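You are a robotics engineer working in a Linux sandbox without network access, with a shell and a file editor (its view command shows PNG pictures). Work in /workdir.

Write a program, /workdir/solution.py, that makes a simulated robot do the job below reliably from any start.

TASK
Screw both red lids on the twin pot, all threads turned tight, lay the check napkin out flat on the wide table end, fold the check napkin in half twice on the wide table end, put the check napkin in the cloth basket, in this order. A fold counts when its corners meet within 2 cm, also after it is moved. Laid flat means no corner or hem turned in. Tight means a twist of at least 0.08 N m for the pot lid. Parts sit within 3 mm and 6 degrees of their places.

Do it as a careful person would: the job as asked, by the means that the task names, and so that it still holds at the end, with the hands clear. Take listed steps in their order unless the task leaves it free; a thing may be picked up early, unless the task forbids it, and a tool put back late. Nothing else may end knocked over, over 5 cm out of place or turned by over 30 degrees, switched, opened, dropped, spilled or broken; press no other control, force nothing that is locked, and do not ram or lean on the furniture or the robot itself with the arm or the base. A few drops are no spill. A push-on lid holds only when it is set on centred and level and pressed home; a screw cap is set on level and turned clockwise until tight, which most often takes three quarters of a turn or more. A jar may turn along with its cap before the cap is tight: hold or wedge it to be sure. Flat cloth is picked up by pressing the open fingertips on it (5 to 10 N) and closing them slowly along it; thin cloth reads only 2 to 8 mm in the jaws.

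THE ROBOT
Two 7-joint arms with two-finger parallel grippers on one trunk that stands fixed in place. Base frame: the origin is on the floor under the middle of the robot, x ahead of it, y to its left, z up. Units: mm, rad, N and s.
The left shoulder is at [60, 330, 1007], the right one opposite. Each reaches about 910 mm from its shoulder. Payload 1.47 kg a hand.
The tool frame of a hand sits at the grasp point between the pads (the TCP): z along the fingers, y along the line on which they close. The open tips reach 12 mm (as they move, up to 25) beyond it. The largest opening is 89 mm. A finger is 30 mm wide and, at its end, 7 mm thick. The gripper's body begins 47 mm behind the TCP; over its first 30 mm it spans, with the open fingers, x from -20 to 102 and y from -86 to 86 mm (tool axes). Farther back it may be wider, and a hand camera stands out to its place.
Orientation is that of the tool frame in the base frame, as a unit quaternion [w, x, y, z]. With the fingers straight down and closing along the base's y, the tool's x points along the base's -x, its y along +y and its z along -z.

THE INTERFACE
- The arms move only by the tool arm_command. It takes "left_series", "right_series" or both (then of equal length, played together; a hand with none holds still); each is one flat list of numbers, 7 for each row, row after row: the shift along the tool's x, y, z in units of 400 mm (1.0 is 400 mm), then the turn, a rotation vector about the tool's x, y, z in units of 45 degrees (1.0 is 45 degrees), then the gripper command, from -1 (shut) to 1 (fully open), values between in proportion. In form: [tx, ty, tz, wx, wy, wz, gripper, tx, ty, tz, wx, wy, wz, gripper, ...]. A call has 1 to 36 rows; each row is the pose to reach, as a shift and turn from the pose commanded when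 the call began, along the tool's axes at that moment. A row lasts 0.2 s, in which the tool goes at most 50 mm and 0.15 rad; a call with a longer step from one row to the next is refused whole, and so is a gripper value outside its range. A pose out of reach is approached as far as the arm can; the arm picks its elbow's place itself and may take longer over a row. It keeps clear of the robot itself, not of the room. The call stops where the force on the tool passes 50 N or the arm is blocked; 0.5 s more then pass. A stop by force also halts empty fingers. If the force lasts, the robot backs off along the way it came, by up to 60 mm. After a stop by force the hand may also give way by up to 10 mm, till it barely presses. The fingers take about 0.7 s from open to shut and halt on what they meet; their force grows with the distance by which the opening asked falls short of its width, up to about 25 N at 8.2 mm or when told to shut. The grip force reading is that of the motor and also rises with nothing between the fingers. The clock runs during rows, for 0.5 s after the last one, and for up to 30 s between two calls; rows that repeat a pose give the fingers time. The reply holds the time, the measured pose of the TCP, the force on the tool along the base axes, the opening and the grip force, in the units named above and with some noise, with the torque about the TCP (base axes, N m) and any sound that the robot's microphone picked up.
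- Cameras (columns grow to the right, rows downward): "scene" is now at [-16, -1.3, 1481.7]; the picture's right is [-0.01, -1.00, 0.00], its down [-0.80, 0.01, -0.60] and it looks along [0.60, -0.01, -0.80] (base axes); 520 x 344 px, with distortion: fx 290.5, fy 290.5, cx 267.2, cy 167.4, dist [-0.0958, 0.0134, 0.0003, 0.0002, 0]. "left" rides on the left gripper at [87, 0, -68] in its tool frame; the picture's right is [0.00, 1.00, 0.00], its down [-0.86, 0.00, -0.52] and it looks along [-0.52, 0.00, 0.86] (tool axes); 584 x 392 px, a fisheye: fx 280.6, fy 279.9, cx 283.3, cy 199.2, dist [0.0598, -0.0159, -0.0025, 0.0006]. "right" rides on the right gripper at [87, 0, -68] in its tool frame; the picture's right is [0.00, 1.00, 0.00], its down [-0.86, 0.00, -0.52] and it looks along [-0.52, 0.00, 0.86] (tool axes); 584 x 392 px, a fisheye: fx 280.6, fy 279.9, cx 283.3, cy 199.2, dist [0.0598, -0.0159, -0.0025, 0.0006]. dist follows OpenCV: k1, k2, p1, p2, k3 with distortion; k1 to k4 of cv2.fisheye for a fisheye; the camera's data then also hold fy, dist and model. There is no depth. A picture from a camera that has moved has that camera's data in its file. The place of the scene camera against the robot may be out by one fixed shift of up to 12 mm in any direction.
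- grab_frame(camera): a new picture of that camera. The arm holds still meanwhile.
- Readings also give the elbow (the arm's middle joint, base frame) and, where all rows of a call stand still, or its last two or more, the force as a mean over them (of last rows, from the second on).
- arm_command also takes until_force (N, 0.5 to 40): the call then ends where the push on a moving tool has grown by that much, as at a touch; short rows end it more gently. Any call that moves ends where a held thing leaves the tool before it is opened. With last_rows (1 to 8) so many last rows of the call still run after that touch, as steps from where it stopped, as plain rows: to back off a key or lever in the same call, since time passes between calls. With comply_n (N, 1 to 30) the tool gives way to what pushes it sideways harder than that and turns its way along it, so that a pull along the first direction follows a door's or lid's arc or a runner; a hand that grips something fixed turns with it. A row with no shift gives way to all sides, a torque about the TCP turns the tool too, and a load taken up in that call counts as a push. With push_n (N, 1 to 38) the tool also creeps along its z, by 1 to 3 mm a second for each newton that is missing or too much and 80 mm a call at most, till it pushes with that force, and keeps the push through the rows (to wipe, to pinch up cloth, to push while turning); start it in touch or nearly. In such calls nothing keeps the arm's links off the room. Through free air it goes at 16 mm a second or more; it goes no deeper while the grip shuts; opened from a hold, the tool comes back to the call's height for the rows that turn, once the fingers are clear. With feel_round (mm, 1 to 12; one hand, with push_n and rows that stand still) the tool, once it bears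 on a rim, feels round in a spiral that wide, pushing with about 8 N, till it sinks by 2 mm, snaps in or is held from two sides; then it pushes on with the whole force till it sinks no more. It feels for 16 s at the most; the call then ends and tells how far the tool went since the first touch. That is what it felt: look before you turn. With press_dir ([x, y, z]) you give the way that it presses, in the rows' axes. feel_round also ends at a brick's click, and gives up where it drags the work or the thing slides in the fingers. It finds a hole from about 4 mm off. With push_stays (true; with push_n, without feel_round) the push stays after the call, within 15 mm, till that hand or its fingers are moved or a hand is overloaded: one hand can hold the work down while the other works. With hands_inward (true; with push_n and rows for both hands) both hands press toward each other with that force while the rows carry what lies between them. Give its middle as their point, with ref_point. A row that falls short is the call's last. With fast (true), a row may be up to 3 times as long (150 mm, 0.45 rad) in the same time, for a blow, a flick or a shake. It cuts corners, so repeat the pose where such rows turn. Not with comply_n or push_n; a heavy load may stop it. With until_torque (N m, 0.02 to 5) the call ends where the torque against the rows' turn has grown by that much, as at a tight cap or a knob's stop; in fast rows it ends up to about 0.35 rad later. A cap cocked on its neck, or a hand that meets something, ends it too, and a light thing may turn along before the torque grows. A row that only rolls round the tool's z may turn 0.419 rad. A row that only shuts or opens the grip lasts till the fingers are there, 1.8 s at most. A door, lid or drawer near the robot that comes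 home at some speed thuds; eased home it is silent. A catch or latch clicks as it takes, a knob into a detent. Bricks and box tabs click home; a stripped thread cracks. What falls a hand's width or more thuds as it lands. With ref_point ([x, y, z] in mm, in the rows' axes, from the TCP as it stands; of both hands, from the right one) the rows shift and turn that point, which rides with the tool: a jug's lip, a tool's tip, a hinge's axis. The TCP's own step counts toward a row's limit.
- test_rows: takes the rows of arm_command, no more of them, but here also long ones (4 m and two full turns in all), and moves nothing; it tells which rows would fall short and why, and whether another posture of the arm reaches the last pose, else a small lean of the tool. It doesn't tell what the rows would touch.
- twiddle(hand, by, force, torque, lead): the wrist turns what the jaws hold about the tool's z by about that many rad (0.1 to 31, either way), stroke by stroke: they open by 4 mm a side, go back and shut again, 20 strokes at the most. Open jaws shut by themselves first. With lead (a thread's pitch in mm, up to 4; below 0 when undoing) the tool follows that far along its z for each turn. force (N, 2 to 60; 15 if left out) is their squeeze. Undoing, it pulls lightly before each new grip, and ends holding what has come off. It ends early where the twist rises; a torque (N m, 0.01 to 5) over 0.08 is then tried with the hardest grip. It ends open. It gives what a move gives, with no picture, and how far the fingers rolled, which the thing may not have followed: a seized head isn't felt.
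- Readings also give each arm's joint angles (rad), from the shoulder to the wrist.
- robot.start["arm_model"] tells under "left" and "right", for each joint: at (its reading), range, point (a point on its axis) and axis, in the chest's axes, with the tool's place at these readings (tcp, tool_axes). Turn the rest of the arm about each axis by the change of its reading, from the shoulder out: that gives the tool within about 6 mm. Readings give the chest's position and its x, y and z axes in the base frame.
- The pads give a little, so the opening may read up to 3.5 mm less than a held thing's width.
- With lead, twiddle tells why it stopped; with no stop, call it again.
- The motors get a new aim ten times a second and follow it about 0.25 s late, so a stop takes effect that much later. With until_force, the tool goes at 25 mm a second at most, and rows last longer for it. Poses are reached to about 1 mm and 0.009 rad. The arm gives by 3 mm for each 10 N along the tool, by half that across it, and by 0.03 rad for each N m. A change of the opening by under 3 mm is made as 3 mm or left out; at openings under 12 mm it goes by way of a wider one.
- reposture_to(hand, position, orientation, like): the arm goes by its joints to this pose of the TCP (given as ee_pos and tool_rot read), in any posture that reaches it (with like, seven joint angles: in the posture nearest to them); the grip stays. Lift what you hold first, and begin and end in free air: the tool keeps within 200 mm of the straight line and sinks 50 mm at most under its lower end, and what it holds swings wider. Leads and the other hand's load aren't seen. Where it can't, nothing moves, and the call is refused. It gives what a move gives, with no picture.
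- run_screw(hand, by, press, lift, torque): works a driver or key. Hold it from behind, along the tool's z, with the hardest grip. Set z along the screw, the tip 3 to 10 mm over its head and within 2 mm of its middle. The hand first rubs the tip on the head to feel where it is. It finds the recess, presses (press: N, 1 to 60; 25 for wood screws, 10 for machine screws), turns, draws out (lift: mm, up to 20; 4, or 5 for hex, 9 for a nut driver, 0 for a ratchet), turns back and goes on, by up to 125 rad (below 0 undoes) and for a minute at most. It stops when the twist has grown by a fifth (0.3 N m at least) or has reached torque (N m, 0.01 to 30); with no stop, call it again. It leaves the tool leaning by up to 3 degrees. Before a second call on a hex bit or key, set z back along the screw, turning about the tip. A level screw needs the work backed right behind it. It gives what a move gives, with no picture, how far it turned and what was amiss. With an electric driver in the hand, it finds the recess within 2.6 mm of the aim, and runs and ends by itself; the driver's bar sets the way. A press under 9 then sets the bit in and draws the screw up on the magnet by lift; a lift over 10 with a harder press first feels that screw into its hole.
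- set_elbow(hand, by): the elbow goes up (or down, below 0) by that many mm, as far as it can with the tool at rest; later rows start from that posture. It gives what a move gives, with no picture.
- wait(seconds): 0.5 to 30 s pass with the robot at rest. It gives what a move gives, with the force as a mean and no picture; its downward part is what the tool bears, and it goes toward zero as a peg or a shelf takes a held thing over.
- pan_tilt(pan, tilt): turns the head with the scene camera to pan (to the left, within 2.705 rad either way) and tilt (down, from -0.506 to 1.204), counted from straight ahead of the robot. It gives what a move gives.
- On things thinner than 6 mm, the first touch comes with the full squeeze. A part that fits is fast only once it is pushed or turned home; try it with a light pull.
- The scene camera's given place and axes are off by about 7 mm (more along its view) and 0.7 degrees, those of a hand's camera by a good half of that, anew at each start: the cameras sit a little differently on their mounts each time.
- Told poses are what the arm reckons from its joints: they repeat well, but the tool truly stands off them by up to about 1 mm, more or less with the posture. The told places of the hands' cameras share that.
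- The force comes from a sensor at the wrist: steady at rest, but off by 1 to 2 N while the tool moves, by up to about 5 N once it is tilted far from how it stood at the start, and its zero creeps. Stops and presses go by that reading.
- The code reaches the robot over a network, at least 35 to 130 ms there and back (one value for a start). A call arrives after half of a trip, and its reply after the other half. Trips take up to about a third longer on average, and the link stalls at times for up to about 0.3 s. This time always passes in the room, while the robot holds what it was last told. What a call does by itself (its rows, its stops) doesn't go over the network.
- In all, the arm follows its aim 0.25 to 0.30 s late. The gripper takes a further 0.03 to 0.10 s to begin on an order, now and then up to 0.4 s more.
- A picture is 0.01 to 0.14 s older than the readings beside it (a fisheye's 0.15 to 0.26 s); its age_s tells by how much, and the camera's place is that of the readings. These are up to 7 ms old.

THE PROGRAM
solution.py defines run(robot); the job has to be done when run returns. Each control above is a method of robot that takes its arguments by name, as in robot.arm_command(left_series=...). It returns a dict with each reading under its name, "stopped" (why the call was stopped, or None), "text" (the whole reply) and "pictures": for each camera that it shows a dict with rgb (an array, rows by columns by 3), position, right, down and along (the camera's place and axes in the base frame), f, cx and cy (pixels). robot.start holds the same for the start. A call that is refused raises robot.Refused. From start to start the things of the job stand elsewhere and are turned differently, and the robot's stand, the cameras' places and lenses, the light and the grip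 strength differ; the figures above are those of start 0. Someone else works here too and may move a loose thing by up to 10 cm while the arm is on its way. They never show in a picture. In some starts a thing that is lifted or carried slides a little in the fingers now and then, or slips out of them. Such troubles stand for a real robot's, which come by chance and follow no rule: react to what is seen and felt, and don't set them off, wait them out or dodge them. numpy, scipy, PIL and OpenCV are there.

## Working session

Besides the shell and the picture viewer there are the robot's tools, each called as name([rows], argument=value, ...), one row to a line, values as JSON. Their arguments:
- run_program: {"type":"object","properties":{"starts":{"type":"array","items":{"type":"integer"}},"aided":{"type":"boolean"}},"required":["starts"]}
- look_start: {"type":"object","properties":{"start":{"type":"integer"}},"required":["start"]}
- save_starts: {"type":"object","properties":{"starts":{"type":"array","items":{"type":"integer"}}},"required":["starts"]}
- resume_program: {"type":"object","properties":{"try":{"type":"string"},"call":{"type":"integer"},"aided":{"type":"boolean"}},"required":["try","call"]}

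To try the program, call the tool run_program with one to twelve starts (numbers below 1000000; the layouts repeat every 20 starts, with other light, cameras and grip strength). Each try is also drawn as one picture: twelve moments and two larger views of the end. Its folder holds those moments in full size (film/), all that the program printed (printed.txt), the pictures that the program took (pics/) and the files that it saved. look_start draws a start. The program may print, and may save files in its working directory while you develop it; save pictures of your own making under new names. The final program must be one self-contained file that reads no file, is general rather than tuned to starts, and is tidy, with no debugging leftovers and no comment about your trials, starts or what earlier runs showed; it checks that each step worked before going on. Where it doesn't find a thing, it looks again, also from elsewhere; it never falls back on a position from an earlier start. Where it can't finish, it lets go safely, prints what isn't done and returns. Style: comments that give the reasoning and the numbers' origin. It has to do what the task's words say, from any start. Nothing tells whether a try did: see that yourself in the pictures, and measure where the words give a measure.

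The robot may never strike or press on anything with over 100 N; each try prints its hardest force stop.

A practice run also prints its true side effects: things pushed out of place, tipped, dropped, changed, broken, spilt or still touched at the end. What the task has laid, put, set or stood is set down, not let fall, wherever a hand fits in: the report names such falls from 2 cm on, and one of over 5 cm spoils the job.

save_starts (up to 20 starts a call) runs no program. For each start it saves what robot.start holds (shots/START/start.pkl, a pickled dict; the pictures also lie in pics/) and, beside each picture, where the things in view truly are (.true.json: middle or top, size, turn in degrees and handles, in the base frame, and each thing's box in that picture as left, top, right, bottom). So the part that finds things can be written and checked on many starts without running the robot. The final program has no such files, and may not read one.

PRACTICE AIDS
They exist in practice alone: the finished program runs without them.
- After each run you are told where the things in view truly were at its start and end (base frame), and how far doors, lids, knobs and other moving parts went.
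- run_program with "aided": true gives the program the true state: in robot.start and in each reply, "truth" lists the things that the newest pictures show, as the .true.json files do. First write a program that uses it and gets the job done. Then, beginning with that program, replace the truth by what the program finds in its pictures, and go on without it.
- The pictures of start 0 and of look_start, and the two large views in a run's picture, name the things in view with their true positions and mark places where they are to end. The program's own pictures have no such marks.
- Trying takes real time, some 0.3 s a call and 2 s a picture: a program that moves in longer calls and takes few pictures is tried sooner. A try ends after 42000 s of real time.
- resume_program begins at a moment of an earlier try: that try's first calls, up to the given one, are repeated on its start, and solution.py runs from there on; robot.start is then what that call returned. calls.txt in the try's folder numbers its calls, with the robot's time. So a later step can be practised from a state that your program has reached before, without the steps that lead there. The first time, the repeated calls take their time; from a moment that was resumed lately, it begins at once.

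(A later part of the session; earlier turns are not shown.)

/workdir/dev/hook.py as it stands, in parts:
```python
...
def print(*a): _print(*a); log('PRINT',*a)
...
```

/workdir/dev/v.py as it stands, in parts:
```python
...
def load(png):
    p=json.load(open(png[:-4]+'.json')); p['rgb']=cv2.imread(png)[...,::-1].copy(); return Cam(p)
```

```bash
cd /workdir; cat src/60_spread.py src/70_fold.py src/80_basket.py; cat dev/hook.py dev/build.sh dev/rb.sh dev/lg.sh dev/sv.py dev/t.py dev/mont.py
```

```text
# ---------------------------------------------------------------- spreading the napkin

AHEAD = np.array([1.0, 0.0])
ANY_WAY = heading(np.arange(0, 180, 15))
HELD = 0.7          # the jaws read 1.6 or more with cloth between them, and 0 without
NEAR_HEM = 25.0     # where the spread napkin begins, behind the table's front edge


def overview(body, layout, hand="right"):
    """The layout and the napkin, from high over the gap."""
    centre = layout.spot(TABLE_DEPTH / 2 - 15)
    view = body.look_at(hand, above(centre, 0), 420, lean=20, alone=True)
    return survey(view, centre, (260, 520)), Napkin(view, centre, (250, 340))


def close_look(body, hand, place, yaw=180.0, height=230):
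    """The napkin round that place, from straight above so that raised cloth isn't seen displaced."""
    return Napkin(body.look_at(hand, above(place, 0), height, yaw, lean=12), place, 170)


def check_held(body, *hands):
    if any(body.opening(hand) < HELD for hand in hands):
        raise Setback("the napkin is not in the fingers")


def pinch(body, poses, force=6):
    """Press the open fingertips on the cloth and close them slowly along it."""
    body.move({hand: [leaning(hand, pose.shifted([0, 0, 75])), pose.shifted([0, 0, 22]), pose.shifted([0, 0, 5])]
               for hand, pose in poses.items()}, rows=2)
    body.move({hand: [body.pose(hand), replace(body.pose(hand), opening=0)] for hand in poses}, rows=5, push_n=force)
    check_held(body, *poses)


def carried(body, hand, place, height, yaw=None):
    """The hand with its fingertips there, upright or leaning ahead as far as reach demands."""
    pose = replace(body.pose(hand), tip=above(place, height), lean=(0.0, 0.0))
    return leaning(hand, pose if yaw is None else replace(pose, yaw=yaw), AHEAD)


def carry_both(body, layout, span, stations, yaws=None, aside=0.0, **how):
    """Take both hands, span apart, through stations of (distance behind the front edge, height)."""
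    body.move({hand: [carried(body, hand, layout.spot(behind, aside + side * span / 2), height, (yaws or {}).get(hand))
                      for behind, height in stations] for hand, side in SIDE.items()}, **how)
    check_held(body, *SIDE)


def hand_span(body):
    return distance(body.pose("left").tip, body.pose("right").tip)


def stretch(body, layout, behind, height, most):
    """Draw the hands apart till the cloth is taut; returns how far apart they then are."""
    carry_both(body, layout, most, [(behind, height)], step=5, until_force=1.5)
    return hand_span(body)


def let_go(body, *hands, away=(0.0, 0.0)):
    """Open just enough to free the pleat, and rise off it."""
    body.grip(hands, PINCH + 14)
    body.move({hand: [leaning(hand, body.pose(hand).shifted([*away, 60]))] for hand in hands}, step=25)


def trail(body, layout, holder):
    """Hang the napkin from one hand and lower it sideways, so that its lowest corner lies out free."""
    rise = leaning(holder, body.pose(holder).shifted([0, 0, 120]))
    hanging, grazing, lowered = (
        leaning(holder, Pose(above(layout.spot(100, aside * SIDE[holder]), height), rise.yaw))
        for aside, height in ((-150, DIAGONAL), (-10, DIAGONAL - 65), (230, 270)))
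    body.go(holder, rise, hanging, rest=2)
    # The corner first only grazes the table and so bends back; lowered steeply it would tuck under.
    body.go(holder, grazing, lowered, step=30)
    check_held(body, holder)


def take_diagonal(body, layout, tip):
    """From a pinch near that place, end with two opposite corners stretched between the hands."""
    holder = "left" if tip[1] > layout.spot(0)[1] else "right"
    body.park(OTHER[holder])
    napkin = close_look(body, holder, tip)
    tip = min(napkin.tips()[:4], key=lambda place: distance(place, tip))
    pinch(body, {holder: napkin.pinch_near(holder, tip, ANY_WAY, 180 + arm_bearing(holder, tip))})
    # What hangs lowest is always a corner, and from a corner it is the opposite one.
    for _ in range(3):
        free = OTHER[holder]
        trail(body, layout, holder)
        napkin = close_look(body, free, layout.spot(100, 40 * SIDE[free]))
        tip = napkin.extreme([0, SIDE[free]])
        pinch(body, {free: napkin.pinch_near(free, tip, ANY_WAY, 180 + arm_bearing(free, tip))})
        carry_both(body, layout, hand_span(body), [(100, 270)], step=35)
        # The pinches lie up to 40 mm in from the corners; along a hem the span would be under LONG - 20.
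        if stretch(body, layout, 100, 270, DIAGONAL) > DIAGONAL - 85:
            return
        body.grip([holder], PINCH)
        body.park(holder)
        holder = free
    raise Setback("found no two opposite corners")


def lay_diagonal(body, layout):
    """Draw the stretched diagonal over the table's front edge, so that the other corners end up flat."""
    # The right hand keeps inside the gap, off the pot; the left may pass over the low basket.
    span = hand_span(body) - 12
    carry_both(body, layout, span, [(-35, 260), (-35, 120), (200, 80)],
               aside=max(0, (span - layout.gap) / 2 + 45), step=28)
    carry_both(body, layout, min(span, layout.gap - 70), [(225, 15)], step=22)
    let_go(body, *SIDE)


def take_hem(body, layout, napkin, ends, behind):
    """Pinch both ends of a long hem and hang the napkin from it, taut, that far behind the front edge."""
    along = unit(ends["left"] - ends["right"])
    poses = {}
    for hand, end in ends.items():
        # Best is a pleat along the hem; a narrow or distant tip may not allow that.
        square = heading(bearing(across(along)) + np.array([0, -10, 10]))
        for closings in (square, ANY_WAY):
            with suppress(Setback):
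                poses[hand] = napkin.pinch_near(hand, end, closings, 180 + 70 * SIDE[hand])
                if distance(poses[hand].tip[:2], end) < 40 and np.hypot(*poses[hand].lean) < 25:
                    break
    if len(poses) < 2:
        raise Setback("no place to pinch the hem")
    pinch(body, poses)
    # The hands turn as the hem does, so that the cloth isn't twisted.
    yaws = {hand: pose.yaw + 90 - bearing(along) for hand, pose in poses.items()}
    carry_both(body, layout, hand_span(body) - 10, [(130, 170), (behind, SHORT + 15)], yaws, step=35)
    if stretch(body, layout, behind, SHORT + 15, LONG + 10) < LONG - 110:
        raise Setback("the hands don't hold a long hem")


def lay_ahead(body, layout):
    """Draw the hanging napkin over the table's front edge, which smooths it, and set its hem down."""
    far = NEAR_HEM + SHORT - 15
    carry_both(body, layout, hand_span(body) - 8, [(-25, 225), (far - 35, 40), (far, 8)], step=22)
    let_go(body, *SIDE, away=(15, 0))


def lay_back(body, layout):
    """Draw the hanging napkin toward the robot and set its hem down by the front edge."""
    carry_both(body, layout, hand_span(body) - 6, [(275, 225), (110, 60), (NEAR_HEM + 30, 24)], step=22)
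    let_go(body, *SIDE)


# ---------------------------------------------------------------- folding

# A pinch raises a crest. Pinched at both ends of its middle line and lifted, the napkin hangs
# doubled with its corners level, and drawn out along the table it lies folded.

LEFTWARD = np.array([0.0, 1.0])
DRAG = 55.0    # a lay is this much longer than what hangs


def in_step(poses):
    """The poses, all leant ahead as far as the farthest needs, so that the hands keep their distance."""
    for extra in range(0, 60, 2):
        leant = {hand: replace(pose, lean=np.add(pose.lean, extra * AHEAD)) for hand, pose in poses.items()}
        if all(within_reach(hand, pose) for hand, pose in leant.items()):
            return leant
    raise Setback("out of the arms' reach")


def carry(body, grips, stations, **how):
    """Take the hands from their grips through stations of (level shift, height, further lean)."""
    legs = [in_step({hand: Pose(above(pose.tip[:2] + shift, height), pose.yaw, np.add(pose.lean, lean))
                     for hand, pose in grips.items()}) for shift, height, lean in stations]
    body.move({hand: [leg[hand] for leg in legs] for hand in grips}, **how)
    check_held(body, *grips)


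def leave_crest(body, hands, onward):
    """Let go of the crest and rise; leaving onward tips it over to its own side."""
    body.grip(hands, 16)
    body.move({hand: [leaning(hand, body.pose(hand).shifted([*onward, rise]), AHEAD) for rise in (22, 80)]
               for hand in hands}, step=15)


def lay_doubled(body, grips, depth, start, direction, lean):
    """Lift the crest till the halves hang, that deep, shift it by start and lay it out that way."""
    carry(body, grips, [(0, depth + 12, 0), (start, depth + 8, 0)], step=25, rest=2)
    # Hems that land steeply buckle and tuck under, so they graze the table at 1 in 2 and bend back.
    # In the end they slide, which draws all layers taut.
    carry(body, grips, [(start + share * (depth + DRAG) * direction, height, -share ** 2 * lean * direction)
                        for share, height in ((0.22, depth - 20), (0.43, depth - 52), (0.85, depth / 5), (1, 6 + lean / 5))],
          step=16)
    leave_crest(body, grips, 25 * direction)


def fold_lengthwise(body, layout, napkin):
    """Fold the flat napkin into a strip that lies along the table's front edge."""
    near_left, near_right, far_right, far_left = napkin.corners()
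    ends = {"left": (near_left + far_left) / 2, "right": (near_right + far_right) / 2}
    along = unit(ends["left"] - ends["right"])
    grips = {hand: pinch_pose(hand, end - 20 * SIDE[hand] * along, across(along), 180 + 70 * SIDE[hand])
             for hand, end in ends.items()}
    pinch(body, grips)
    start = (layout.front + NEAR_HEM + 15 + SHORT / 2 + DRAG - napkin.middle[0]) * AHEAD
    lay_doubled(body, grips, SHORT / 2, start, across(along), 30)


def fold_crosswise(body, layout, napkin):
    """Fold the strip in half. The hands stand one behind the other, their cameras turned outward."""
    near_left, near_right, far_right, far_left = napkin.corners()
    along, hems = unit(far_left + near_left - far_right - near_right), (far_left + far_right) / 2
    # The sweep stays near the robot's middle, where both arms reach, and within the gap.
    middle = layout.spot(0)[1]
    side = 1 if middle > 0 else -1
    start = np.clip(-side * 130, *sorted(middle - side * np.array([90, 185])))
    far = "left" if side > 0 else "right"
    near = OTHER[far]
    # A wider, lighter pinch takes the lower layer along too. The near hand leans out of the way.
    grips = {far: pinch_pose(far, hems + 17 * across(along), along, 180, 42),
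             near: Pose(above(hems + (SHORT / 2 - 15) * across(along), 3), jaw_yaw(along, 180 - 180 * SIDE[near]),
                        -12 * across(along), 42)}
    body.move({hand: [leaning(hand, pose.shifted([0, 150 * SIDE[hand], 130]))] for hand, pose in grips.items()})
    pinch(body, grips, force=4)
    lay_doubled(body, grips, LONG / 2, (start - hems[1]) * LEFTWARD, side * along, 0)
    body.move({hand: [leaning(hand, body.pose(hand).shifted([-30 * (hand == near), 130 * SIDE[hand], 40]))] for hand in SIDE})


# ---------------------------------------------------------------- the basket

def find_basket(body, layout):
    """The basket's middle and its long axis, pointing left, from its rim seen from above."""
    guess = layout.basket.mean(0)
    plan = Plan(body.look_at("left", above(guess, BASKET_HEIGHT), 330, lean=15), guess, (190, 250), TABLE_Z + BASKET_HEIGHT)
    tan = pale(plan) & (plan.blueness < -0.22) & ~plan.grown(cloth_mask(plan), 6) & (plan.xy[..., 0] > layout.front - 10)
    tan = best_patch(plan.opened(ndimage.binary_fill_holes(tan), 40))
    if plan.area(tan) < 0.8 * BASKET_SIZE.prod():
        raise Setback("the basket is not in full view")
    box = cv2.boxPoints(cv2.minAreaRect(plan.xy[tan].astype(np.float32))).astype(float)
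    axis = unit(max(box[1] - box[0], box[2] - box[1], key=np.linalg.norm))
    return box.mean(0), axis * np.sign(axis[1])


def put_in_basket(body, layout, napkin):
    """Take the folded napkin by the middle of its crest and draw it over the rim into the basket.

    Kept low, the layers lie on each other all the way; hanging free, they would slip apart."""
    middle, axis = find_basket(body, layout)
    near_left, near_right, far_right, far_left = napkin.corners()
    onward = unit(near_left + far_left - near_right - far_right)
    grip = pinch_pose("left", (near_left + far_left) / 2 - 14 * onward, onward, 180, 44)
    pinch(body, {"left": grip}, force=3)
    wall = middle - 126 * axis - grip.tip[:2]
    held = {"left": replace(grip, yaw=jaw_yaw(axis, 180), lean=(0.0, 0.0))}
    carry(body, held, [(wall + travel * axis, height, 0)
                       for travel, height in ((-35, 62), (90, 62), (180, 35), (222, 13))], step=16)
    leave_crest(body, ["left"], 8 * axis)

# ======== DEV HOOK (not part of the final program)
import pickle, time as _time
np.set_printoptions(suppress=True, linewidth=220, precision=1)
_LOG=[]; _N=[0]; _T0=_time.time()
def log(*a):
    if not _LOG: _LOG.append(open('log.txt','w'))
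    _print(*a,file=_LOG[0],flush=True)
_print=print
def print(*a): _print(*a); log('PRINT',*a)
def truth(b,name): return [t for t in b.readings.get('truth') or [] if t['name']==name]
def tline(b):
    if not b.readings.get('truth'): return ''
    if getattr(b,'stage','lids')=='lids':
        return ' | '+' '.join(f"{t['name'][-3:]}{[int(v) for v in t['centre']]}{t['yaw']:.0f}/{t['tilt']}" for t in b.readings['truth'] if 'pot' in t['name'])
    t=truth(b,'check napkin')
    return f" | {np.array(t[0]['own_corners']).astype(int).tolist()} top{t[0]['top_z']:.0f} o{t[0]['lies_open']}".replace(', ',',') if t else ''
_send=Body.send
def send(b,series,options):
    r=_send(b,series,options); _N[0]+=1; s=f"#{_N[0]} t={b.readings['clock']:.1f} "
    for h in series:
        p=b.pose(h); g=series[h][-1]
        s+=f"{h[0].upper()}{np.round(p.tip-[0,0,720]).astype(int).tolist()} y{p.yaw:.0f} l{np.round(p.lean).astype(int).tolist()} e{distance(p.tip,g.tip):.1f} op{b.opening(h)} F{b.force(h).tolist()} tz{b.twist(h)} j3={b.readings[h+'_joint angles'][2]:.1f} ".replace(', ',',')
    snd=[l for l in b.readings['text'].split('\n') if 'sound' in l or 'heard' in l or 'short' in l]
    log(s,options or '',('ASKED' if 'as was asked' in r else r[:200]) if r else '',snd or '',tline(b).strip()); return r
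Body.send=send
_pic=Body.picture
def picture(b,camera):
    r=b.robot.grab_frame(camera=camera); _N[0]+=1
    if 'truth' in r: b.readings['truth']=r['truth']
    p=r['pictures'][camera]
    pickle.dump({'pic':p,'readings':{k:v for k,v in b.readings.items() if k not in('pictures','arm_model')},'mount':b.mount,'camera':camera},open(f'v{_N[0]:03d}_{camera}.pkl','wb'))
    log(f'#{_N[0]} pic',camera); return p
Body.picture=picture
_init=Body.__init__
def init(b,robot):
    _init(b,robot)
    if not hasattr(robot,'_w'):
        robot._w=1; f=robot.reposture_to
        def g(**k):
            _N[0]+=1; h=k['hand']
            try: r=f(**k)
            except robot.Refused as e: log(f'#{_N[0]} reposture REFUSED',e); raise
            log(f'#{_N[0]} t={r["clock"]:.1f} reposture',h,b.readings[h+'_joint angles'],r[h+'_joint angles'],r['stopped'] or ''); return r
        robot.reposture_to=g
    for h in SIDE:
        if b.readings[h+'_finger_force']>8: b.asked[h]=0 if b.opening(h)<20 else 45
Body.__init__=init

def start(robot):
    b=Body(robot); b.stage='nap'
    if robot.start['clock']<0.1:
        b.park('left','right'); robot.pan_tilt(pan=0,tilt=0.92); _N[0]+=1
        L=survey(View(b.picture('scene')),(620,0),(380,850))
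    else:
        L=Layout(*map(np.array,STATE['L'])); b.mount={h:np.array(m) for h,m in STATE['mount'].items()}; b.mount_fit={h:1 for h in SIDE}
    return b,L
def keep(b,L): pickle.dump({'L':(L.front,L.tray.round(1).tolist(),L.basket.round(1).tolist()),'mount':{h:m.tolist() for h,m in b.mount.items()}},open('state.pkl','wb'))
def report(n):
    c=n.corners(); print('corners',c.round().astype(int).tolist(),'gaps',[round(n.gap_to(q)) for q in c],'area',round(n.area/LONG/SHORT,3))
#!/bin/bash
cd /workdir; cat src/*.py "$@" > solution.py; python3 -m py_compile solution.py && rm -rf __pycache__
#!/bin/bash
# rb.sh RUNDIR dev/x.py : build for a resume of that run
cd /workdir; python3 -c "
import pickle,numpy as np; s=pickle.load(open('$1/state.pkl','rb')); print('STATE='+repr({'L':(float(s['L'][0]),np.round(s['L'][1],1).tolist(),np.round(s['L'][2],1).tolist()),'mount':{h:np.array(m).tolist() for h,m in s['mount'].items()}}))" > /tmp/state.py; shift; dev/build.sh dev/hook.py /tmp/state.py "$@"
#!/bin/bash
# lg.sh RUN [from-line]: compact log
tail -n +${2:-1} /workdir/runs/$1/log.txt | sed 's/ tz[-0-9.]*//g; s/ F\[[^]]*\]//g; s/ j3=[-0-9.]*//g; s/ l\[0,0\]//g; s/ e[0-2]\.[0-9]//g; s/  */ /g' | cut -c1-260
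import sys
exec(open('/workdir/dev/t.py').read())
# sv.py cols scale files: plan views of the napkin with true corners
ims=[]
for f in sys.argv[3:]:
    v=view_of(f); t=tr(v,'check napkin'); sc=float(sys.argv[2])
    if v.d['camera']=='scene': im=cv2.resize(v.rgb[:260,100:440,::-1],None,fx=1.6*sc,fy=1.6*sc)
    else:
        c=np.array(t[0]['own_corners']) if t else []; p=Plan(v,t[0]['centre'] if t else v.place,(210,270),722); im=show(p,cloth_mask(p),c,sc)
    im=np.ascontiguousarray(im); cv2.putText(im,f[5:],(3,12),0,0.4,(255,255,0)); ims.append(im)
grid(ims,int(sys.argv[1]))
import glob,json,pickle,time
for _f in sorted(glob.glob('/workdir/src/*.py')): exec(compile(open(_f).read(),_f,'exec'))
np.set_printoptions(suppress=True, linewidth=200, precision=2)
def pic(png):
    p=json.load(open(png[:-4]+'.json')); p['rgb']=cv2.imread(png)[...,::-1].copy(); return p
def hv(p,err,tcp=None):
    v=View(p); R=v.axes.T@MOUNT_AXES; t=mounted_view(p,err)
    tcp=v.place-R@MOUNT_PLACE if tcp is None else np.array(tcp)
    return View(p,tcp+R@t.place,t.axes@R.T)
def show(plan,mask=None,pts=(),scale=1):
    im=np.clip(plan.rgb,0,255).astype(np.uint8).copy(); im[~plan.seen]//=3
    if mask is not None:
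        cs,_=cv2.findContours(mask.astype(np.uint8),cv2.RETR_LIST,cv2.CHAIN_APPROX_NONE); cv2.drawContours(im,cs,-1,(0,255,255),1)
    for p in pts: cv2.circle(im,tuple(np.round(plan.index(p[:2])[::-1]).astype(int)),2,(0,0,255),-1)
    im=im[::-1,::-1,::-1]
    return cv2.resize(im,None,fx=scale,fy=scale,interpolation=cv2.INTER_AREA)
class FakeRobot:
    def __init__(s,r): s.start=r
_MC={}
def view_of(f,mount=None):
    d=pickle.load(open(f,'rb')); b=Body(FakeRobot({**d['readings'],'pictures':{}})); b.mount=dict(d['mount']) if mount is None else {h:mount for h in SIDE}
    b.mount_fit={h:1 for h in SIDE}; b.picture=lambda c:d['pic']; h=d['camera']
    if h!='scene' and not b.mount[h].any():
        k=f.rsplit('/',1)[0]+f'/pics/000_{h}.png'
        if k not in _MC: _MC[k]=mount_error(pic(k),88.8)[0]
        b.mount[h]=_MC[k]
    v=View(d['pic']) if h=='scene' else b.look(h); v.d=d; v.b=b; return v
def grid(ims,cols,out='/tmp/m.png'):
    H=max(i.shape[0] for i in ims); W=max(i.shape[1] for i in ims)
    M=np.zeros((H*((len(ims)+cols-1)//cols),W*cols,3),np.uint8)
    for k,i in enumerate(ims): M[k//cols*H:k//cols*H+i.shape[0],k%cols*W:k%cols*W+i.shape[1]]=i
    cv2.imwrite(out,M)
def tr(v,name): return [t for t in v.d['readings'].get('truth') or [] if t['name']==name]
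#!/usr/bin/env python3
"""mont.py out cols scale file[:x0,y0,x1,y1] ..."""
import sys
from PIL import Image, ImageDraw
out,cols,sc=sys.argv[1],int(sys.argv[2]),float(sys.argv[3])
ims=[]
for a in sys.argv[4:]:
    f,*c=a.split(':'); im=Image.open(f).convert('RGB')
    if c: im=im.crop(tuple(map(int,c[0].split(','))))
    im=im.resize((int(im.width*sc),int(im.height*sc)),Image.LANCZOS)
    ImageDraw.Draw(im).text((3,3),f.split('/')[-1],fill=(0,255,255))
    ims.append(im)
w=max(i.width for i in ims);h=max(i.height for i in ims)
M=Image.new('RGB',(w*cols,h*((len(ims)+cols-1)//cols)))
for k,i in enumerate(ims): M.paste(i,((k%cols)*w,(k//cols)*h))
M.save(out)
```

```bash
cd /workdir; for f in n1 n2 n3 n4 n5; do echo "=== $f"; cat dev/$f.py; done; ls runs
```

```text
=== n1
def start(robot):
    b=Body(robot); b.stage='nap'
    if robot.start['clock']<0.1:
        b.park('left','right'); robot.pan_tilt(pan=0,tilt=0.92); _N[0]+=1
        L=survey(View(b.picture('scene')),(620,0),(380,850))
    else:
        st=pickle.load(open('/workdir/dev/state.pkl','rb')); L=Layout(*st['L']); b.mount=st['mount']; b.mount_fit={h:1 for h in SIDE}
    return b,L
def keep(b,L): pickle.dump({'L':(L.front,L.tray,L.basket),'mount':b.mount},open('state.pkl','wb'))
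def run(robot):
    b,L=start(robot)
    L,n=overview(b,L); keep(b,L); print('gap',L.gap,L.spot(0))
    try:
        h=take_diagonal(b,L,n,0); print('diag',hand_span(b)); b.picture('scene')
        take_long_hem(b,L,h); print('hem',hand_span(b))
        lay_ahead(b,L)
    except Setback as e: print('setback',e); return
    b.park('left','right')
    L,n=overview(b,L); c=n.corners(); print(c.round().tolist(),[round(n.gap_to(q)) for q in c],n.area/LONG/SHORT)
    print(_time.time()-_T0)
=== n2
def run(robot):
    b,L=start(robot)
    n=Napkin(b.look('right'),L.spot(165),(250,340)); keep(b,L); b.raise_elbow('right')
    ends=n.near_hem(); print(ends)
    take_hem(b,L,n,ends,320); lay_back(b,L)
    L,n=overview(b,L); report(n)
=== n3
def slide(body, places, by, force=4):
    ends={h:pinch_pose(h,p+by,(0.0,1.0) and np.array([0.0,1.0]),180) for h,p in places.items()}
    starts={h:pinch_pose(h,p,np.array([0.0,1.0]),180) for h,p in places.items()}
    for h in places:
        far=max(starts[h],ends[h],key=lambda p:np.hypot(*p.lean))
        starts[h]=replace(far,tip=np.array([*places[h],far.tip[2]]))
    body.move({hand: [leaning(hand, pose.shifted([0, 0, 75])), pose.shifted([0, 0, 22]), pose.shifted([0, 0, 4])] for hand, pose in starts.items()}, rows=2)
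    body.move({h:[body.pose(h),body.pose(h).shifted([*by,0])] for h in places},rows=4,step=8,push_n=force)
    body.move({h:[leaning(h,body.pose(h).shifted([0,0,50]))] for h in places},step=25)
def run(robot):
    b,L=start(robot); keep(b,L)
    n=Napkin(b.look('right'),L.spot(165),(250,340)); c=n.corners()
    slide(b,{'left':c[3]+[-24,-70],'right':c[2]+[-24,70]},np.array([50.0,0]))
    L,n=overview(b,L); report(n); keep(b,L)
    c=n.corners(); mids={"left":(c[0]+c[3])/2,"right":(c[1]+c[2])/2}; along=unit(mids['left']-mids['right'])
    pinch(b,{h:pinch_pose(h,m-SIDE[h]*along*22,across(along),180+70*SIDE[h]) for h,m in mids.items()})
    mid=n.middle; beh=mid[0]-L.front; aside=mid[1]-L.spot(0)[1]; span=hand_span(b)
    carry_both(b,L,span,[(beh,SHORT/2+15)],aside=aside,step=22,rest=3)
    b.picture('scene')
    carry_both(b,L,span,[(beh-25,SHORT/2-15),(beh-80,60)],aside=aside,step=15)
    b.move({h:[replace(b.pose(h),tip=b.pose(h).tip+[-45,0,-46],lean=(35,0))] for h in SIDE},step=15)
    b.grip(SIDE,14)
    b.move({h:[b.pose(h).shifted([-30,0,30]),b.pose(h).shifted([-30,0,70])] for h in SIDE},step=15)
    L,n=overview(b,L); report(n)
=== n4
def run(robot):
    b,L=start(robot); keep(b,L)
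    n=Napkin(b.look('right'),L.spot(165),(250,340))
    b.straighten('right'); b.straighten('left')
    fold_crosswise(b,L,n)
    L,n=overview(b,L); report(n)
    v=b.look_at('right',above(n.middle,10),170,lean=40)
=== n5
def run(robot):
    b,L=start(robot); keep(b,L)
    grips={h:b.pose(h) for h in SIDE}
    grips={h:replace(p,lean=np.subtract(p.lean,(14,0))) for h,p in grips.items()}
    D=205
    carry(b,grips,[(t*LEFTWARD,h,0) for t,h in ((57,D-20),(112,D-52),(221,41))],step=16)
    for t,h in ((260,12),(280,12),(300,8)): carry(b,grips,[(t*LEFTWARD,h,0)],step=16)
    leave_crest(b,grips,25*LEFTWARD)
    b.move({hand: [leaning(hand, b.pose(hand).shifted([-30 * (hand == 'right'), 130 * SIDE[hand], 40]))] for hand in SIDE})
    L,n=overview(b,L); report(n); b.park('right')
    put_in_basket(b,L,n)
    b.look_at('left',above(L.basket.mean(0),0),300,lean=15)
002_start0
003_start0
004_start0
004_start1
005_start0
006_start0
007_start0
008_start1
009_start1
010_start1
011_start1
012_start16
012_start2
012_start21
012_start33
012_start5
012_start9
013_start5
013_start9
014_start5
014_start9
015_start9
016_start9
017_start9
018_start9
019_start9
020_start9
021_start9
022_start9
023_start9
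024_start9
025_start9
026_start9
027_start9
028_start9
029_start9
030_start9
031_start9
```

```bash
cd /workdir; cat runs/008_start1/printed.txt | cut -c1-260 | head -70; echo ......; cat runs/009_start1/printed.txt | cut -c1-260 | head -60
```

```text
t=3.0 r [ 680.5 -419.6  899.9   90.2   -0.2   -0. ] F [0.0, -0.3, 0.5] op 88.8 0.1 
t=6.0 r [ 680.1 -419.3  900.4  180.     0.     0. ] F [0.0, -0.2, 0.4] op 88.8 0.0 
t=9.1 r [ 680.1 -419.9  899.7  269.8    0.2   -0.1] F [-0.1, 0.0, 0.4] op 88.8 0.1 
t=11.1 r [ 628.2 -463.7  850.   270.     0.2   -0.1] F [0.1, 0.0, 0.2] op 72.0 0.1 
t=13.5 r [ 627.1 -466.4  749.4  270.     0.2   -0.1] F [-0.2, -0.2, 0.1] op 72.0 0.1 
t=15.3 r [ 627.3 -466.3  749.6  270.     0.2   -0.1] F [-1.0, -0.3, 2.5] op 57.7 27.6 
    [('twin po', [733.0, -419.0, 759.0], -90.0, 0), ('pot lid', [627.0, -375.0, 731.0], -90.0, 0), ('pot lid', [627.0, -465.0, 731.0], -90.0, 0), ('pot tra', [678.0, -420.0, 726.0], -90.0, 0)]
t=16.7 r [ 627.6 -464.6  859.7  270.     0.     0. ] F [-0.1, -0.4, 0.5] op 57.7 27.6 
t=19.0 r [ 733.8 -459.6  860.1  324.     0.     0.1] F [0.0, -0.1, 0.1] op 57.7 27.1 
t=20.7 r [ 732.7 -459.   825.3  323.9    0.     0.1] F [0.0, -0.2, 0.3] op 57.7 27.1 
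t=22.3 r [ 733.3 -459.   815.3  323.9    0.     0.1] F [0.1, -0.2, 0.9] op 57.7 27.0 stopped in row 5 (right hand): the force on the tool changed by as much as was asked; the commanded pose now lies on the row's line, as far along as the tool got
    [('twin po', [733.0, -419.0, 759.0], -90.0, 0), ('pot lid', [627.0, -375.0, 731.0], -90.0, 0), ('pot lid', [732.0, -458.0, 801.0], -36.0, 0), ('pot tra', [678.0, -420.0, 726.0], -90.0, 0)]
t=23.7 r [ 734.  -458.9  815.   323.8    0.2   -0.2] F [-1.2, 0.3, 6.9] op 57.7 27.3 
    [('twin po', [733.0, -419.0, 759.0], -90.0, 0), ('pot lid', [627.0, -375.0, 731.0], -90.0, 0), ('pot lid', [733.0, -458.0, 801.0], -36.0, 0), ('pot tra', [678.0, -420.0, 726.0], -90.0, 0)]
t=25.5 r [ 732.9 -460.9  808.1  284.    -0.1   -0.2] F [-5.2, -2.1, 6.4] op 57.7 27.2 
   tq [0.01, 0.08, 0.03]
    [('twin po', [732.0, -419.0, 759.0], -90.0, 0), ('pot lid', [628.0, -375.0, 731.0], -90.0, 0), ('pot lid', [733.0, -460.0, 794.0], -76.0, 0), ('pot tra', [678.0, -419.0, 726.0], -90.0, 0)]
t=27.2 r [ 732.8 -460.6  807.6  244.1   -0.1   -0.2] F [-4.7, -2.5, 5.3] op 57.7 27.6 
   tq [0.05, 0.01, 0.04]
    [('twin po', [733.0, -418.0, 759.0], -89.0, 0), ('pot lid', [628.0, -375.0, 731.0], -90.0, 0), ('pot lid', [733.0, -459.0, 793.0], -116.0, 0), ('pot tra', [678.0, -419.0, 726.0], -90.0, 0)]
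t=29.0 r [ 732.9 -459.8  807.1  204.1   -0.2   -0.2] F [-2.0, -1.5, 4.5] op 57.7 27.3 
   tq [0.02, 0.05, 0.03]
    [('twin po', [733.0, -418.0, 759.0], -89.0, 0), ('pot lid', [628.0, -375.0, 731.0], -90.0, 0), ('pot lid', [734.0, -459.0, 793.0], -156.0, 0), ('pot tra', [678.0, -419.0, 726.0], -90.0, 0)]
t=30.8 r [ 733.1 -459.4  806.5  164.1   -0.    -0.1] F [-2.2, -0.5, 4.9] op 57.7 27.1 
   tq [0.0, 0.1, 0.04]
    [('twin po', [734.0, -418.0, 759.0], -89.0, 0), ('pot lid', [628.0, -374.0, 731.0], -90.0, 0), ('pot lid', [734.0, -459.0, 793.0], 164.0, 0), ('pot tra', [678.0, -419.0, 726.0], -90.0, 0)]
t=32.6 r [ 734.  -458.6  806.4  124.1   -0.1   -0.1] F [-2.4, -0.2, 4.6] op 57.7 27.4 
   tq [-0.01, 0.09, 0.03]
    [('twin po', [734.0, -418.0, 759.0], -89.0, 0), ('pot lid', [628.0, -374.0, 731.0], -90.0, 0), ('pot lid', [734.0, -459.0, 792.0], 124.0, 0), ('pot tra', [678.0, -419.0, 726.0], -90.0, 0)]
t=34.4 r [ 734.5 -458.4  805.9   83.8    0.1   -0.2] F [-0.7, -0.6, 6.5] op 57.7 27.5 
   tq [0.02, 0.14, 0.02]
    [('twin po', [734.0, -418.0, 759.0], -89.0, 0), ('pot lid', [628.0, -374.0, 731.0], -90.0, 0), ('pot lid', [734.0, -459.0, 792.0], 84.0, 0), ('pot tra', [678.0, -419.0, 726.0], -90.0, 0)]
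t=36.1 r [ 734.6 -458.9  805.4   44.     0.1   -0.1] F [2.3, -1.1, 5.3] op 57.7 27.6 
   tq [0.11, 0.22, 0.03]
    [('twin po', [734.0, -418.0, 759.0], -89.0, 0), ('pot lid', [628.0, -374.0, 731.0], -90.0, 0), ('pot lid', [734.0, -459.0, 791.0], 44.0, 0), ('pot tra', [678.0, -419.0, 726.0], -90.0, 0)]
t=37.9 r [ 734.8 -459.4  804.9    4.1    0.3   -0.1] F [1.0, -0.7, 5.7] op 57.7 27.0 
   tq [0.07, 0.01, 0.03]
    [('twin po', [734.0, -418.0, 759.0], -89.0, 0), ('pot lid', [628.0, -374.0, 731.0], -90.0, 0), ('pot lid', [734.0, -459.0, 791.0], 4.0, 0), ('pot tra', [678.0, -419.0, 726.0], -90.0, 0)]
t=40.5 r [ 734.7 -459.3  804.1    4.1    0.3   -0.1] F [0.3, -0.2, 0.3] op 68.3 0.1 
t=41.5 r [ 732.7 -459.   848.9    4.1    0.    -0.1] F [-0.3, -0.4, 0.0] op 68.3 0.1 
    [('twin po', [734.0, -418.0, 759.0], -89.0, 0), ('pot lid', [628.0, -374.0, 731.0], -90.0, 0), ('pot lid', [734.0, -459.0, 791.0], 4.0, 0), ('pot tra', [678.0, -419.0, 726.0], -90.0, 0)]
t=49.1 r [ 627.4 -374.   850.5  270.3    0.1   -0.2] F [0.4, 0.0, 0.6] op 72.5 0.1 
t=50.8 r [ 626.6 -374.8  748.   270.2    0.1   -0.2] F [0.7, -0.5, 0.4] op 72.5 0.1 
t=52.3 r [ 626.8 -375.5  748.7  270.2    0.1   -0.2] F [0.0, -0.2, 0.7] op 57.7 27.6 
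    [('twin po', [734.0, -418.0, 759.0], -89.0, 0), ('pot lid', [627.0, -374.0, 731.0], -90.0, 0), ('pot lid', [734.0, -459.0, 791.0], 4.0, 0), ('pot tra', [678.0, -419.0, 726.0], -90.0, 0)]
t=53.7 r [ 626.9 -376.1  859.1  270.2    0.    -0.2] F [0.1, -0.1, 0.2] op 57.7 27.5 
t=56.0 r [ 733.5 -378.6  860.2  330.6    0.1   -0.1] F [0.3, 0.4, 0.2] op 57.7 27.1 
t=57.7 r [ 733.6 -378.5  826.   330.5   -0.    -0.1] F [0.0, -0.1, 0.3] op 57.7 27.5 
t=59.8 r [ 731.8 -378.4  807.8  330.5   -0.    -0.1] F [0.6, -0.1, 0.8] op 57.7 26.5 stopped in row 8 (right hand): the force on the tool changed by as much as was asked; the commanded pose now lies on the row's line, as far along as the tool got
    [('twin po', [730.0, -419.0, 759.0], -91.0, 0), ('pot lid', [731.0, -378.0, 794.0], -29.0, 0), ('pot lid', [729.0, -460.0, 791.0], 2.0, 0), ('pot tra', [678.0, -419.0, 726.0], -90.0, 0)]
t=61.2 r [ 732.7 -378.4  807.9  330.5   -0.    -0.1] F [-5.4, 0.8, 6.7] op 57.7 27.3 
    [('twin po', [731.0, -419.0, 759.0], -91.0, 0), ('pot lid', [732.0, -378.0, 794.0], -29.0, 0), ('pot lid', [730.0, -460.0, 791.0], 2.0, 0), ('pot tra', [679.0, -419.0, 726.0], -90.0, 0)]
clock: 89.1
left_ee_pos: [454.3, 89.0, 1019.0]
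left_tool_rot: [0.001, 0.0, 1.0, 0.0]
left_ft_force: [0.2, 0.0, -0.1]
left_mean force: [0.26, -0.01, 0.03]
left_ft_torque: [0.0, 0.03, 0.01]
left_opening: 88.8
left_finger_force: 0.0
left_joint angles: [0.541, -0.054, 0.007, 1.951, 0.0, 1.243, -2.592]
left_elbow: [90.9, 311.0, 1302.0]
right_ee_pos: [733.5, -378.2, 803.8]
right_tool_rot: [0.002, 0.992, 0.125, -0.001]
right_ft_force: [0.0, 0.0, 0.0]
right_mean force: [0.0, 0.02, 0.06]
right_ft_torque:
t=89.1 r [ 733.5 -378.2  803.8  194.4   -0.1   -0.2] F [0.0, 0.0, 0.0] op 71.7 0.0 the twist at the wrist rose to the torque asked for
    [('twin po', [720.0, -417.0, 759.0], -108.0, 0), ('pot lid', [732.0, -378.0, 790.0], -45.0, 0), ('pot lid', [707.0, -456.0, 791.0], -15.0, 0), ('pot tra', [679.0, -418.0, 726.0], -90.0, 0)]
t=90.3 r [ 733.5 -378.2  803.8  194.4   -0.1   -0.2] F [0.0, 0.0, 0.3] op 67.5 0.1 
......
   tq [-0.03, 0.0, 0.01] 799.5 [0.6, -2.6, 1.0] 200 [([733.0, -418.0, 759.0], -89.0), ([734.0, -459.0, 791.0], 4.0), ([678.0, -419.0, 726.0], -90.0)] 
   tq [0.01, 0.25, 0.03] 799.3 [-7.4, -1.3, 15.3] 200 [([734.0, -418.0, 759.0], -89.0), ([734.0, -459.0, 791.0], 4.0), ([679.0, -419.0, 726.0], -90.0)] 
   tq [0.1, 0.12, 0.03] 799.2 [-5.8, -1.7, 14.7] 190 [([734.0, -418.0, 759.0], -89.0), ([735.0, -459.0, 791.0], -6.0), ([679.0, -419.0, 726.0], -90.0)] 
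   tq [0.07, 0.07, 0.03] 799.1 [-3.3, -1.5, 13.3] 180 [([735.0, -418.0, 759.0], -89.0), ([735.0, -459.0, 790.0], -16.0), ([679.0, -419.0, 726.0], -90.0)] 
   tq [0.09, 0.12, 0.05] 799.0 [-4.2, -0.9, 15.1] 170 [([735.0, -418.0, 759.0], -89.0), ([736.0, -459.0, 790.0], -26.0), ([679.0, -419.0, 726.0], -90.0)] 
   tq [-0.18, 0.12, 0.11] 798.8 [-4.6, -0.3, 15.2] 160 [([735.0, -418.0, 759.0], -89.0), ([736.0, -459.0, 790.0], -36.0), ([679.0, -419.0, 726.0], -90.0)] 
   tq [-0.2, 0.15, 0.16] 798.7 [-2.1, -0.7, 14.4] 150 [([736.0, -418.0, 759.0], -89.0), ([736.0, -459.0, 790.0], -46.0), ([679.0, -419.0, 726.0], -90.0)] 
   tq [-0.16, 0.17, 0.55] 798.1 [-1.8, -2.3, 14.4] 141 [([736.0, -418.0, 759.0], -89.0), ([736.0, -459.0, 790.0], -51.0), ([679.0, -419.0, 726.0], -90.0)] 
   tq [-0.02, 0.03, 0.02] 798.3 [0.1, 0.0, 0.2] 141 [([736.0, -418.0, 759.0], -89.0), ([736.0, -459.0, 790.0], -51.0), ([679.0, -419.0, 726.0], -90.0)] 
46.83281946182251
```

```bash
cd /workdir; cat dev/s1.py; ls runs/012_start9; python3 - <<'E'
import json,glob
for s in range(20):
    t=json.load(open(f'shots/{s}/pics/000_scene.true.json')) if glob.glob(f'shots/{s}/pics/000_scene.true.json') else None
    if t is None: print(s, glob.glob(f'shots/{s}/*')); continue
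    th=t if isinstance(t,list) else t.get('things',t)
    if s==0: print(json.dumps(th)[:3000])
    print(s,[(x['name'][:14],[int(v) for v in x.get('centre',x.get('top'))],round(x.get('yaw',0))) for x in th if any(k in x['name'] for k in ('pot','lid','tray','basket','napkin'))])
E
```

```text
def run(robot):
    b=Body(robot); b.park('left','right')
    robot.pan_tilt(pan=0,tilt=0.92); _N[0]+=1; b.picture('scene')
    pot=truth(b,'twin pot')[0]; m=np.array(pot['centre'])-[*(52*heading(pot['yaw']+90)),0]
    bk=truth(b,'cloth basket')[0]; bk=np.array(bk.get('centre',bk.get('top'))); tb=truth(b,'wide table end')[0]['top']
    for yaw,yl in ((90,90),(180,180),(270,270)):
        b.move({'right':[Pose(above(m,150),yaw,opening=OPEN)],'left':[b.viewpoint('left',above(bk,35),260,yl,15)]},rest=2)
        b.picture('right'); b.picture('left')
    b.park('left'); b.look_at('right',above((tb[0]-30,tb[1]+10),0),400,180,20)
calls.txt
film
film.png
log.txt
pics
printed.txt
solution.py
v003_scene.pkl
v005_right.pkl
v006_left.pkl
v008_right.pkl
v009_left.pkl
v011_right.pkl
v012_left.pkl
v015_right.pkl
[{"name": "twin pot", "centre": [602.0, -281.0, 759.0], "size": [148.0, 72.0, 70.0], "yaw": -98.0, "tilt": 0, "foot_top_z": [724.0, 794.0], "box": [327, 131, 375, 162]}, {"name": "pot lid", "centre": [504.0, -222.0, 731.0], "size": [58.0, 58.0, 14.0], "yaw": -98.0, "tilt": 0, "foot_top_z": [724.0, 738.0], "box": [327, 166, 346, 183]}, {"name": "pot lid", "centre": [491.0, -311.0, 731.0], "size": [58.0, 58.0, 14.0], "yaw": -98.0, "tilt": 0, "foot_top_z": [724.0, 738.0], "box": [355, 169, 375, 187]}, {"name": "check napkin", "centre": [581.0, 20.0, 739.0], "corners": [[517.0, 75.0, 766.0], [533.0, -91.0, 738.0], [642.0, -95.0, 729.0], [662.0, 103.0, 721.0]], "top_z": 788.0, "own_corners": [[518.0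, 74.0, 724.0], [560.0, -60.0, 731.0], [533.0, -91.0, 738.0], [625.0, 94.0, 721.0]], "lies_open": 0.3, "box": [231, 133, 297, 180]}, {"name": "wide table end", "top": [565.0, 0.0, 720.0], "size": [1380.0, 360.0], "yaw": 90.0}, {"name": "cloth basket", "top": [538.0, 342.0, 724.0], "size": [252.0, 192.0], "yaw": -94.0}, {"name": "dish cloth", "centre": [481.0, -601.0, 723.0], "corners": [[416.0, -544.0, 722.0], [424.0, -663.0, 724.0], [544.0, -657.0, 721.0], [535.0, -537.0, 721.0]], "top_z": 738.0, "own_corners": [[544.0, -657.0, 721.0], [545.0, -650.0, 723.0], [542.0, -650.0, 724.0], [539.0, -655.0, 725.0]], "lies_open": 0.27, "box": [427, 165, 477, 198]}, {"name": "cloth basket", "centre": [538.0, 342.0, 737.0], "size": [260.0, 200.0, 35.0], "yaw": -94.0, "tilt": 0, "foot_top_z": [720.0, 755.0], "box": [111, 138, 205, 197]}, {"name": "food container", "centre": [660.0, -590.0, 746.0], "size": [170.0, 122.0, 52.0], "yaw": 94.0, "tilt": 0, "foot_top_z": [720.0, 772.0], "box": [408, 117, 463, 151]}]
0 [('twin pot', [602, -281, 759], -98), ('pot lid', [504, -222, 731], -98), ('pot lid', [491, -311, 731], -98), ('check napkin', [581, 20, 739], 0), ('cloth basket', [538, 342, 724], -94), ('cloth basket', [538, 342, 737], -94)]
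1 [('twin pot', [733, -419, 759], -90), ('pot lid', [627, -375, 731], -90), ('pot lid', [628, -465, 731], -90), ('check napkin', [731, -79, 739], 0), ('cloth basket', [667, 238, 724], -89), ('cloth basket', [667, 238, 737], -89)]
2 [('twin pot', [538, -239, 759], -95), ('pot lid', [438, -184, 731], -95), ('pot lid', [429, -274, 731], -95), ('check napkin', [531, 70, 739], 0), ('cloth basket', [478, 394, 724], -101), ('pot tray', [483, -234, 726], -95), ('cloth basket', [478, 394, 737], -101)]
3 [('twin pot', [687, -292, 759], -94), ('pot lid', [586, -240, 731], -94), ('pot lid', [579, -330, 731], -94), ('check napkin', [681, 21, 739], 0), ('cloth basket', [609, 397, 724], -94), ('cloth basket', [609, 397, 737], -94)]
4 [('twin pot', [580, -205, 759], -86), ('pot lid', [472, -168, 731], -86), ('pot lid', [479, -258, 731], -86), ('check napkin', [581, 120, 739], 0), ('cloth basket', [519, 438, 724], -85), ('cloth basket', [519, 438, 737], -85)]
5 [('twin pot', [594, -239, 759], -90), ('pot lid', [489, -194, 731], -90), ('pot lid', [489, -284, 731], -90), ('check napkin', [581, 70, 739], 0), ('cloth basket', [500, 425, 724], -94), ('cloth basket', [500, 425, 737], -94), ('pot tray', [539, -239, 726], -90)]
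6 [('twin pot', [631, -406, 759], -96), ('pot lid', [531, -349, 731], -96), ('pot lid', [521, -439, 731], -96), ('check napkin', [631, -80, 739], 0), ('cloth basket', [566, 297, 724], -86), ('cloth basket', [566, 297, 737], -86)]
7 [('twin pot', [690, -310, 759], -90), ('pot lid', [585, -265, 731], -90), ('pot lid', [585, -355, 731], -90), ('check napkin', [681, 21, 739], 0), ('cloth basket', [643, 409, 724], -89)]
8 [('twin pot', [583, -296, 759], -85), ('pot lid', [474, -259, 731], -85), ('pot lid', [481, -349, 731], -85), ('check napkin', [581, 20, 739], 0), ('cloth basket', [515, 438, 724], -93), ('cloth basket', [515, 438, 737], -93)]
9 [('twin pot', [683, -279, 759], -107), ('pot lid', [595, -206, 731], -107), ('pot lid', [569, -292, 731], -107), ('check napkin', [681, 71, 739], 0), ('cloth basket', [616, 481, 724], -97)]
10 [('twin pot', [587, -313, 759], -79), ('pot lid', [475, -290, 731], -79), ('pot lid', [493, -378, 731], -79), ('check napkin', [581, 20, 739], 0), ('cloth basket', [530, 392, 724], -89), ('cloth basket', [530, 392, 737], -89), ('pot tray', [533, -324, 726], -79)]
11 [('twin pot', [638, -282, 759], -86), ('pot lid', [531, -244, 731], -86), ('pot lid', [536, -334, 731], -86), ('check napkin', [631, 20, 739], 0), ('cloth basket', [590, 350, 724], -92), ('cloth basket', [590, 350, 737], -92), ('pot tray', [583, -286, 726], -86)]
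12 [('twin pot', [591, -294, 759], -93), ('pot lid', [488, -244, 731], -93), ('pot lid', [484, -334, 731], -93), ('check napkin', [581, 20, 739], 0), ('cloth basket', [530, 357, 724], -83), ('pot tray', [536, -291, 726], -93), ('cloth basket', [530, 357, 737], -83)]
13 [('twin pot', [536, -323, 759], -87), ('pot lid', [429, -284, 731], -87), ('pot lid', [434, -374, 731], -87), ('check napkin', [531, 20, 739], 0), ('cloth basket', [476, 331, 724], -88), ('cloth basket', [476, 331, 737], -88), ('pot tray', [481, -326, 726], -87)]
14 [('twin pot', [640, -284, 759], -87), ('pot lid', [533, -244, 731], -87), ('pot lid', [538, -334, 731], -87), ('check napkin', [631, 20, 739], 0), ('cloth basket', [589, 376, 724], -87), ('cloth basket', [589, 376, 737], -87), ('pot tray', [585, -287, 726], -87)]
15 [('twin pot', [638, -285, 759], -85), ('pot lid', [529, -250, 731], -85), ('pot lid', [538, -340, 731], -85), ('check napkin', [631, 20, 739], 0), ('cloth basket', [571, 359, 724], -87), ('cloth basket', [571, 359, 737], -87)]
16 [('twin pot', [533, -192, 759], -86), ('pot lid', [425, -155, 731], -86), ('pot lid', [432, -245, 731], -86), ('check napkin', [531, 120, 739], 0), ('cloth basket', [443, 497, 724], -91), ('cloth basket', [443, 497, 737], -91), ('pot tray', [478, -197, 726], -86)]
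17 [('twin pot', [642, -302, 759], -83), ('pot lid', [533, -270, 731], -83), ('pot lid', [544, -360, 731], -83), ('check napkin', [631, 20, 739], 0), ('cloth basket', [578, 404, 724], -100), ('cloth basket', [578, 404, 737], -100), ('pot tray', [588, -309, 726], -83)]
18 [('twin pot', [635, -241, 759], -77), ('pot lid', [522, -220, 731], -77), ('pot lid', [543, -308, 731], -77), ('check napkin', [631, 70, 739], 0), ('cloth basket', [560, 464, 724], -91), ('cloth basket', [560, 464, 737], -91)]
19 [('twin pot', [590, -360, 759], -90), ('pot lid', [485, -315, 731], -90), ('pot lid', [485, -405, 731], -90), ('check napkin', [581, -30, 739], 0), ('cloth basket', [511, 367, 724], -84), ('pot tray', [535, -360, 726], -90), ('cloth basket', [511, 367, 737], -84)]
```

View /workdir/start0/pics/000_scene.png

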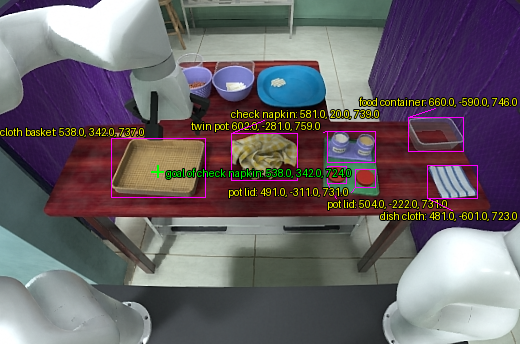

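```bash
cd /workdir; ls runs/008_start1/pics | head -30; ls runs/008_start1; cat dev/e6.py | head -60; cat dev/e7.py | head -40
```

```text
000_left.json
000_left.png
000_right.json
000_right.png
000_scene.json
000_scene.png
002_right.json
002_right.png
005_right.json
005_right.png
007_right.json
007_right.png
010_right.json
010_right.png
015_right.json
015_right.png
017_right.json
017_right.png
035_right.json
035_right.png
038_right.json
038_right.png
042_right.json
042_right.png
045_right.json
045_right.png
054_right.json
054_right.png
calls.txt
film
film.png
pics
printed.txt
solution.py
v180.pkl
v270.pkl
v90.pkl
def run(robot):
    import time
    b=Bot(robot); t=time.time()
    xc,yc=565,12; xf=xc-180
    b.multi({'left':[W('left',[xf+15,yc+150,780]),W('left',[xf+15,yc+150,735])]},step=25)
    b.go('left',op=40,hold=1)
    C=b.nap()
    b.multi({'left':[W('left',[xf+15,yc+150,830]),W('left',[*C[3,:2],830],yaw=200)]}); b.look('left'); C=b.nap(); b.look('scene')
    e1=unit([-np.sin(np.radians(34)),-np.cos(np.radians(34))]); e2=np.array([e1[1],-e1[0]])
    p=C[3,:2]+20*e1+20*e2
    pinch(b,{'left':(p,near_yaw(e2,270),(0,0))}); b.look('left'); b.nap()
    b.multi({'left':[W('left',[xf+60,yc+120,900],yaw=270),W('left',[xf+10,yc+160,1010],yaw=270)],'right':[W('right',[xf+20,yc-190,900],yaw=180),W('right',[xf+10,yc-160,1010],yaw=180)]},step=30,hold=1); b.nap(); b.look('scene')
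    b.multi({'left':[W('left',[xf+10,yc+200,1010])],'right':[W('right',[xf+10,yc-200,1010])]},step=5,until_force=1.5); b.nap(); b.look('scene')
    w=(b.pos('left')[1]-b.pos('right')[1])/2-4
    b.multi({h:[W(h,[xf-30,yc+s*w,950]),W(h,[xf+250,yc+s*w,760]),W(h,[xf+285,yc+s*w,728])] for h,s in (('left',1),('right',-1))},step=20,hold=1); b.nap(); b.look('scene')
    b.multi({h:[dict(op=35)] for h in HANDS},hold=1); b.nap()
    b.multi({h:[dict(p=b.pos(h)+[15,s*10,30]),dict(p=[450,s*300,1000],lean=(0,0),yaw=180)] for h,s in (('left',1),('right',-1))}); b.look('scene')
    top(b,xc,yc,'flat1')
    print(time.time()-t)
def run(robot):
    import time
    b=Bot(robot); t=time.time(); h='right'
    pot=b.truth('twin pot')[0]; lids=sorted([np.array(l['centre']) for l in b.truth('pot lid')],key=lambda c:c[1])
    a=pot['yaw']; u=np.array([np.cos(np.radians(a)),np.sin(np.radians(a)),0]); pc=np.array(pot['centre'])
    necks=[pc+40*u,pc-40*u]
    def T(): print('   ',[(x['name'][:7],x['centre'],x['yaw'],x['tilt']) for x in b.s['truth'] if 'pot' in x['name']])
    m=(pc+lids[0]/2+lids[1]/2)/2
    for yaw in (90,180,270):
        b.go(h,[m[0],m[1],900],yaw=yaw); b.look(h,f'v{yaw}')
    for k in (0,1):
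        l=lids[k]; n=necks[k]; yaw=a+360
        b.go(h,[l[0],l[1],850],yaw=yaw,op=72); b.look(h)
        b.go(h,[l[0],l[1],748.5],step=25); b.go(h,op=50,hold=3); T()
        b.go(h,[l[0],l[1],860],step=30); b.look(h)
        az=np.degrees(np.arctan2(n[1]+330,n[0]-60))
        b.go(h,[n[0],n[1],860],yaw=az+335); b.look(h)
        b.go(h,[n[0],n[1],825]); b.go(h,[n[0],n[1],800],step=3,until_force=4); T()
        b.go(h,n=4,push_n=6); T()
        if k==0:
            for i in range(8):
                b.go(h,yaw=b.state(h)[3]-40,push_n=6,until_torque=0.15); print('   tq',b.s[h+'_ft_torque']); T()
                if b.s['stopped']: break
        else:
            r=b.take(robot.twiddle(hand=h,by=8,force=20,torque=0.15,lead=3)); print(r['text'][:500]); b.rep(h); T()
        b.go(h,op=68,hold=2); b.go(h,b.pos(h)+[0,0,50]); b.look(h); T()
    print(time.time()-t)
```

```bash
cd /workdir; P=runs/008_start1/pics; python3 dev/mont.py /tmp/m.png 3 0.8 $P/007_right.png $P/010_right.png $P/015_right.png $P/017_right.png $P/035_right.png $P/045_right.png
```

```text
(no output)
```

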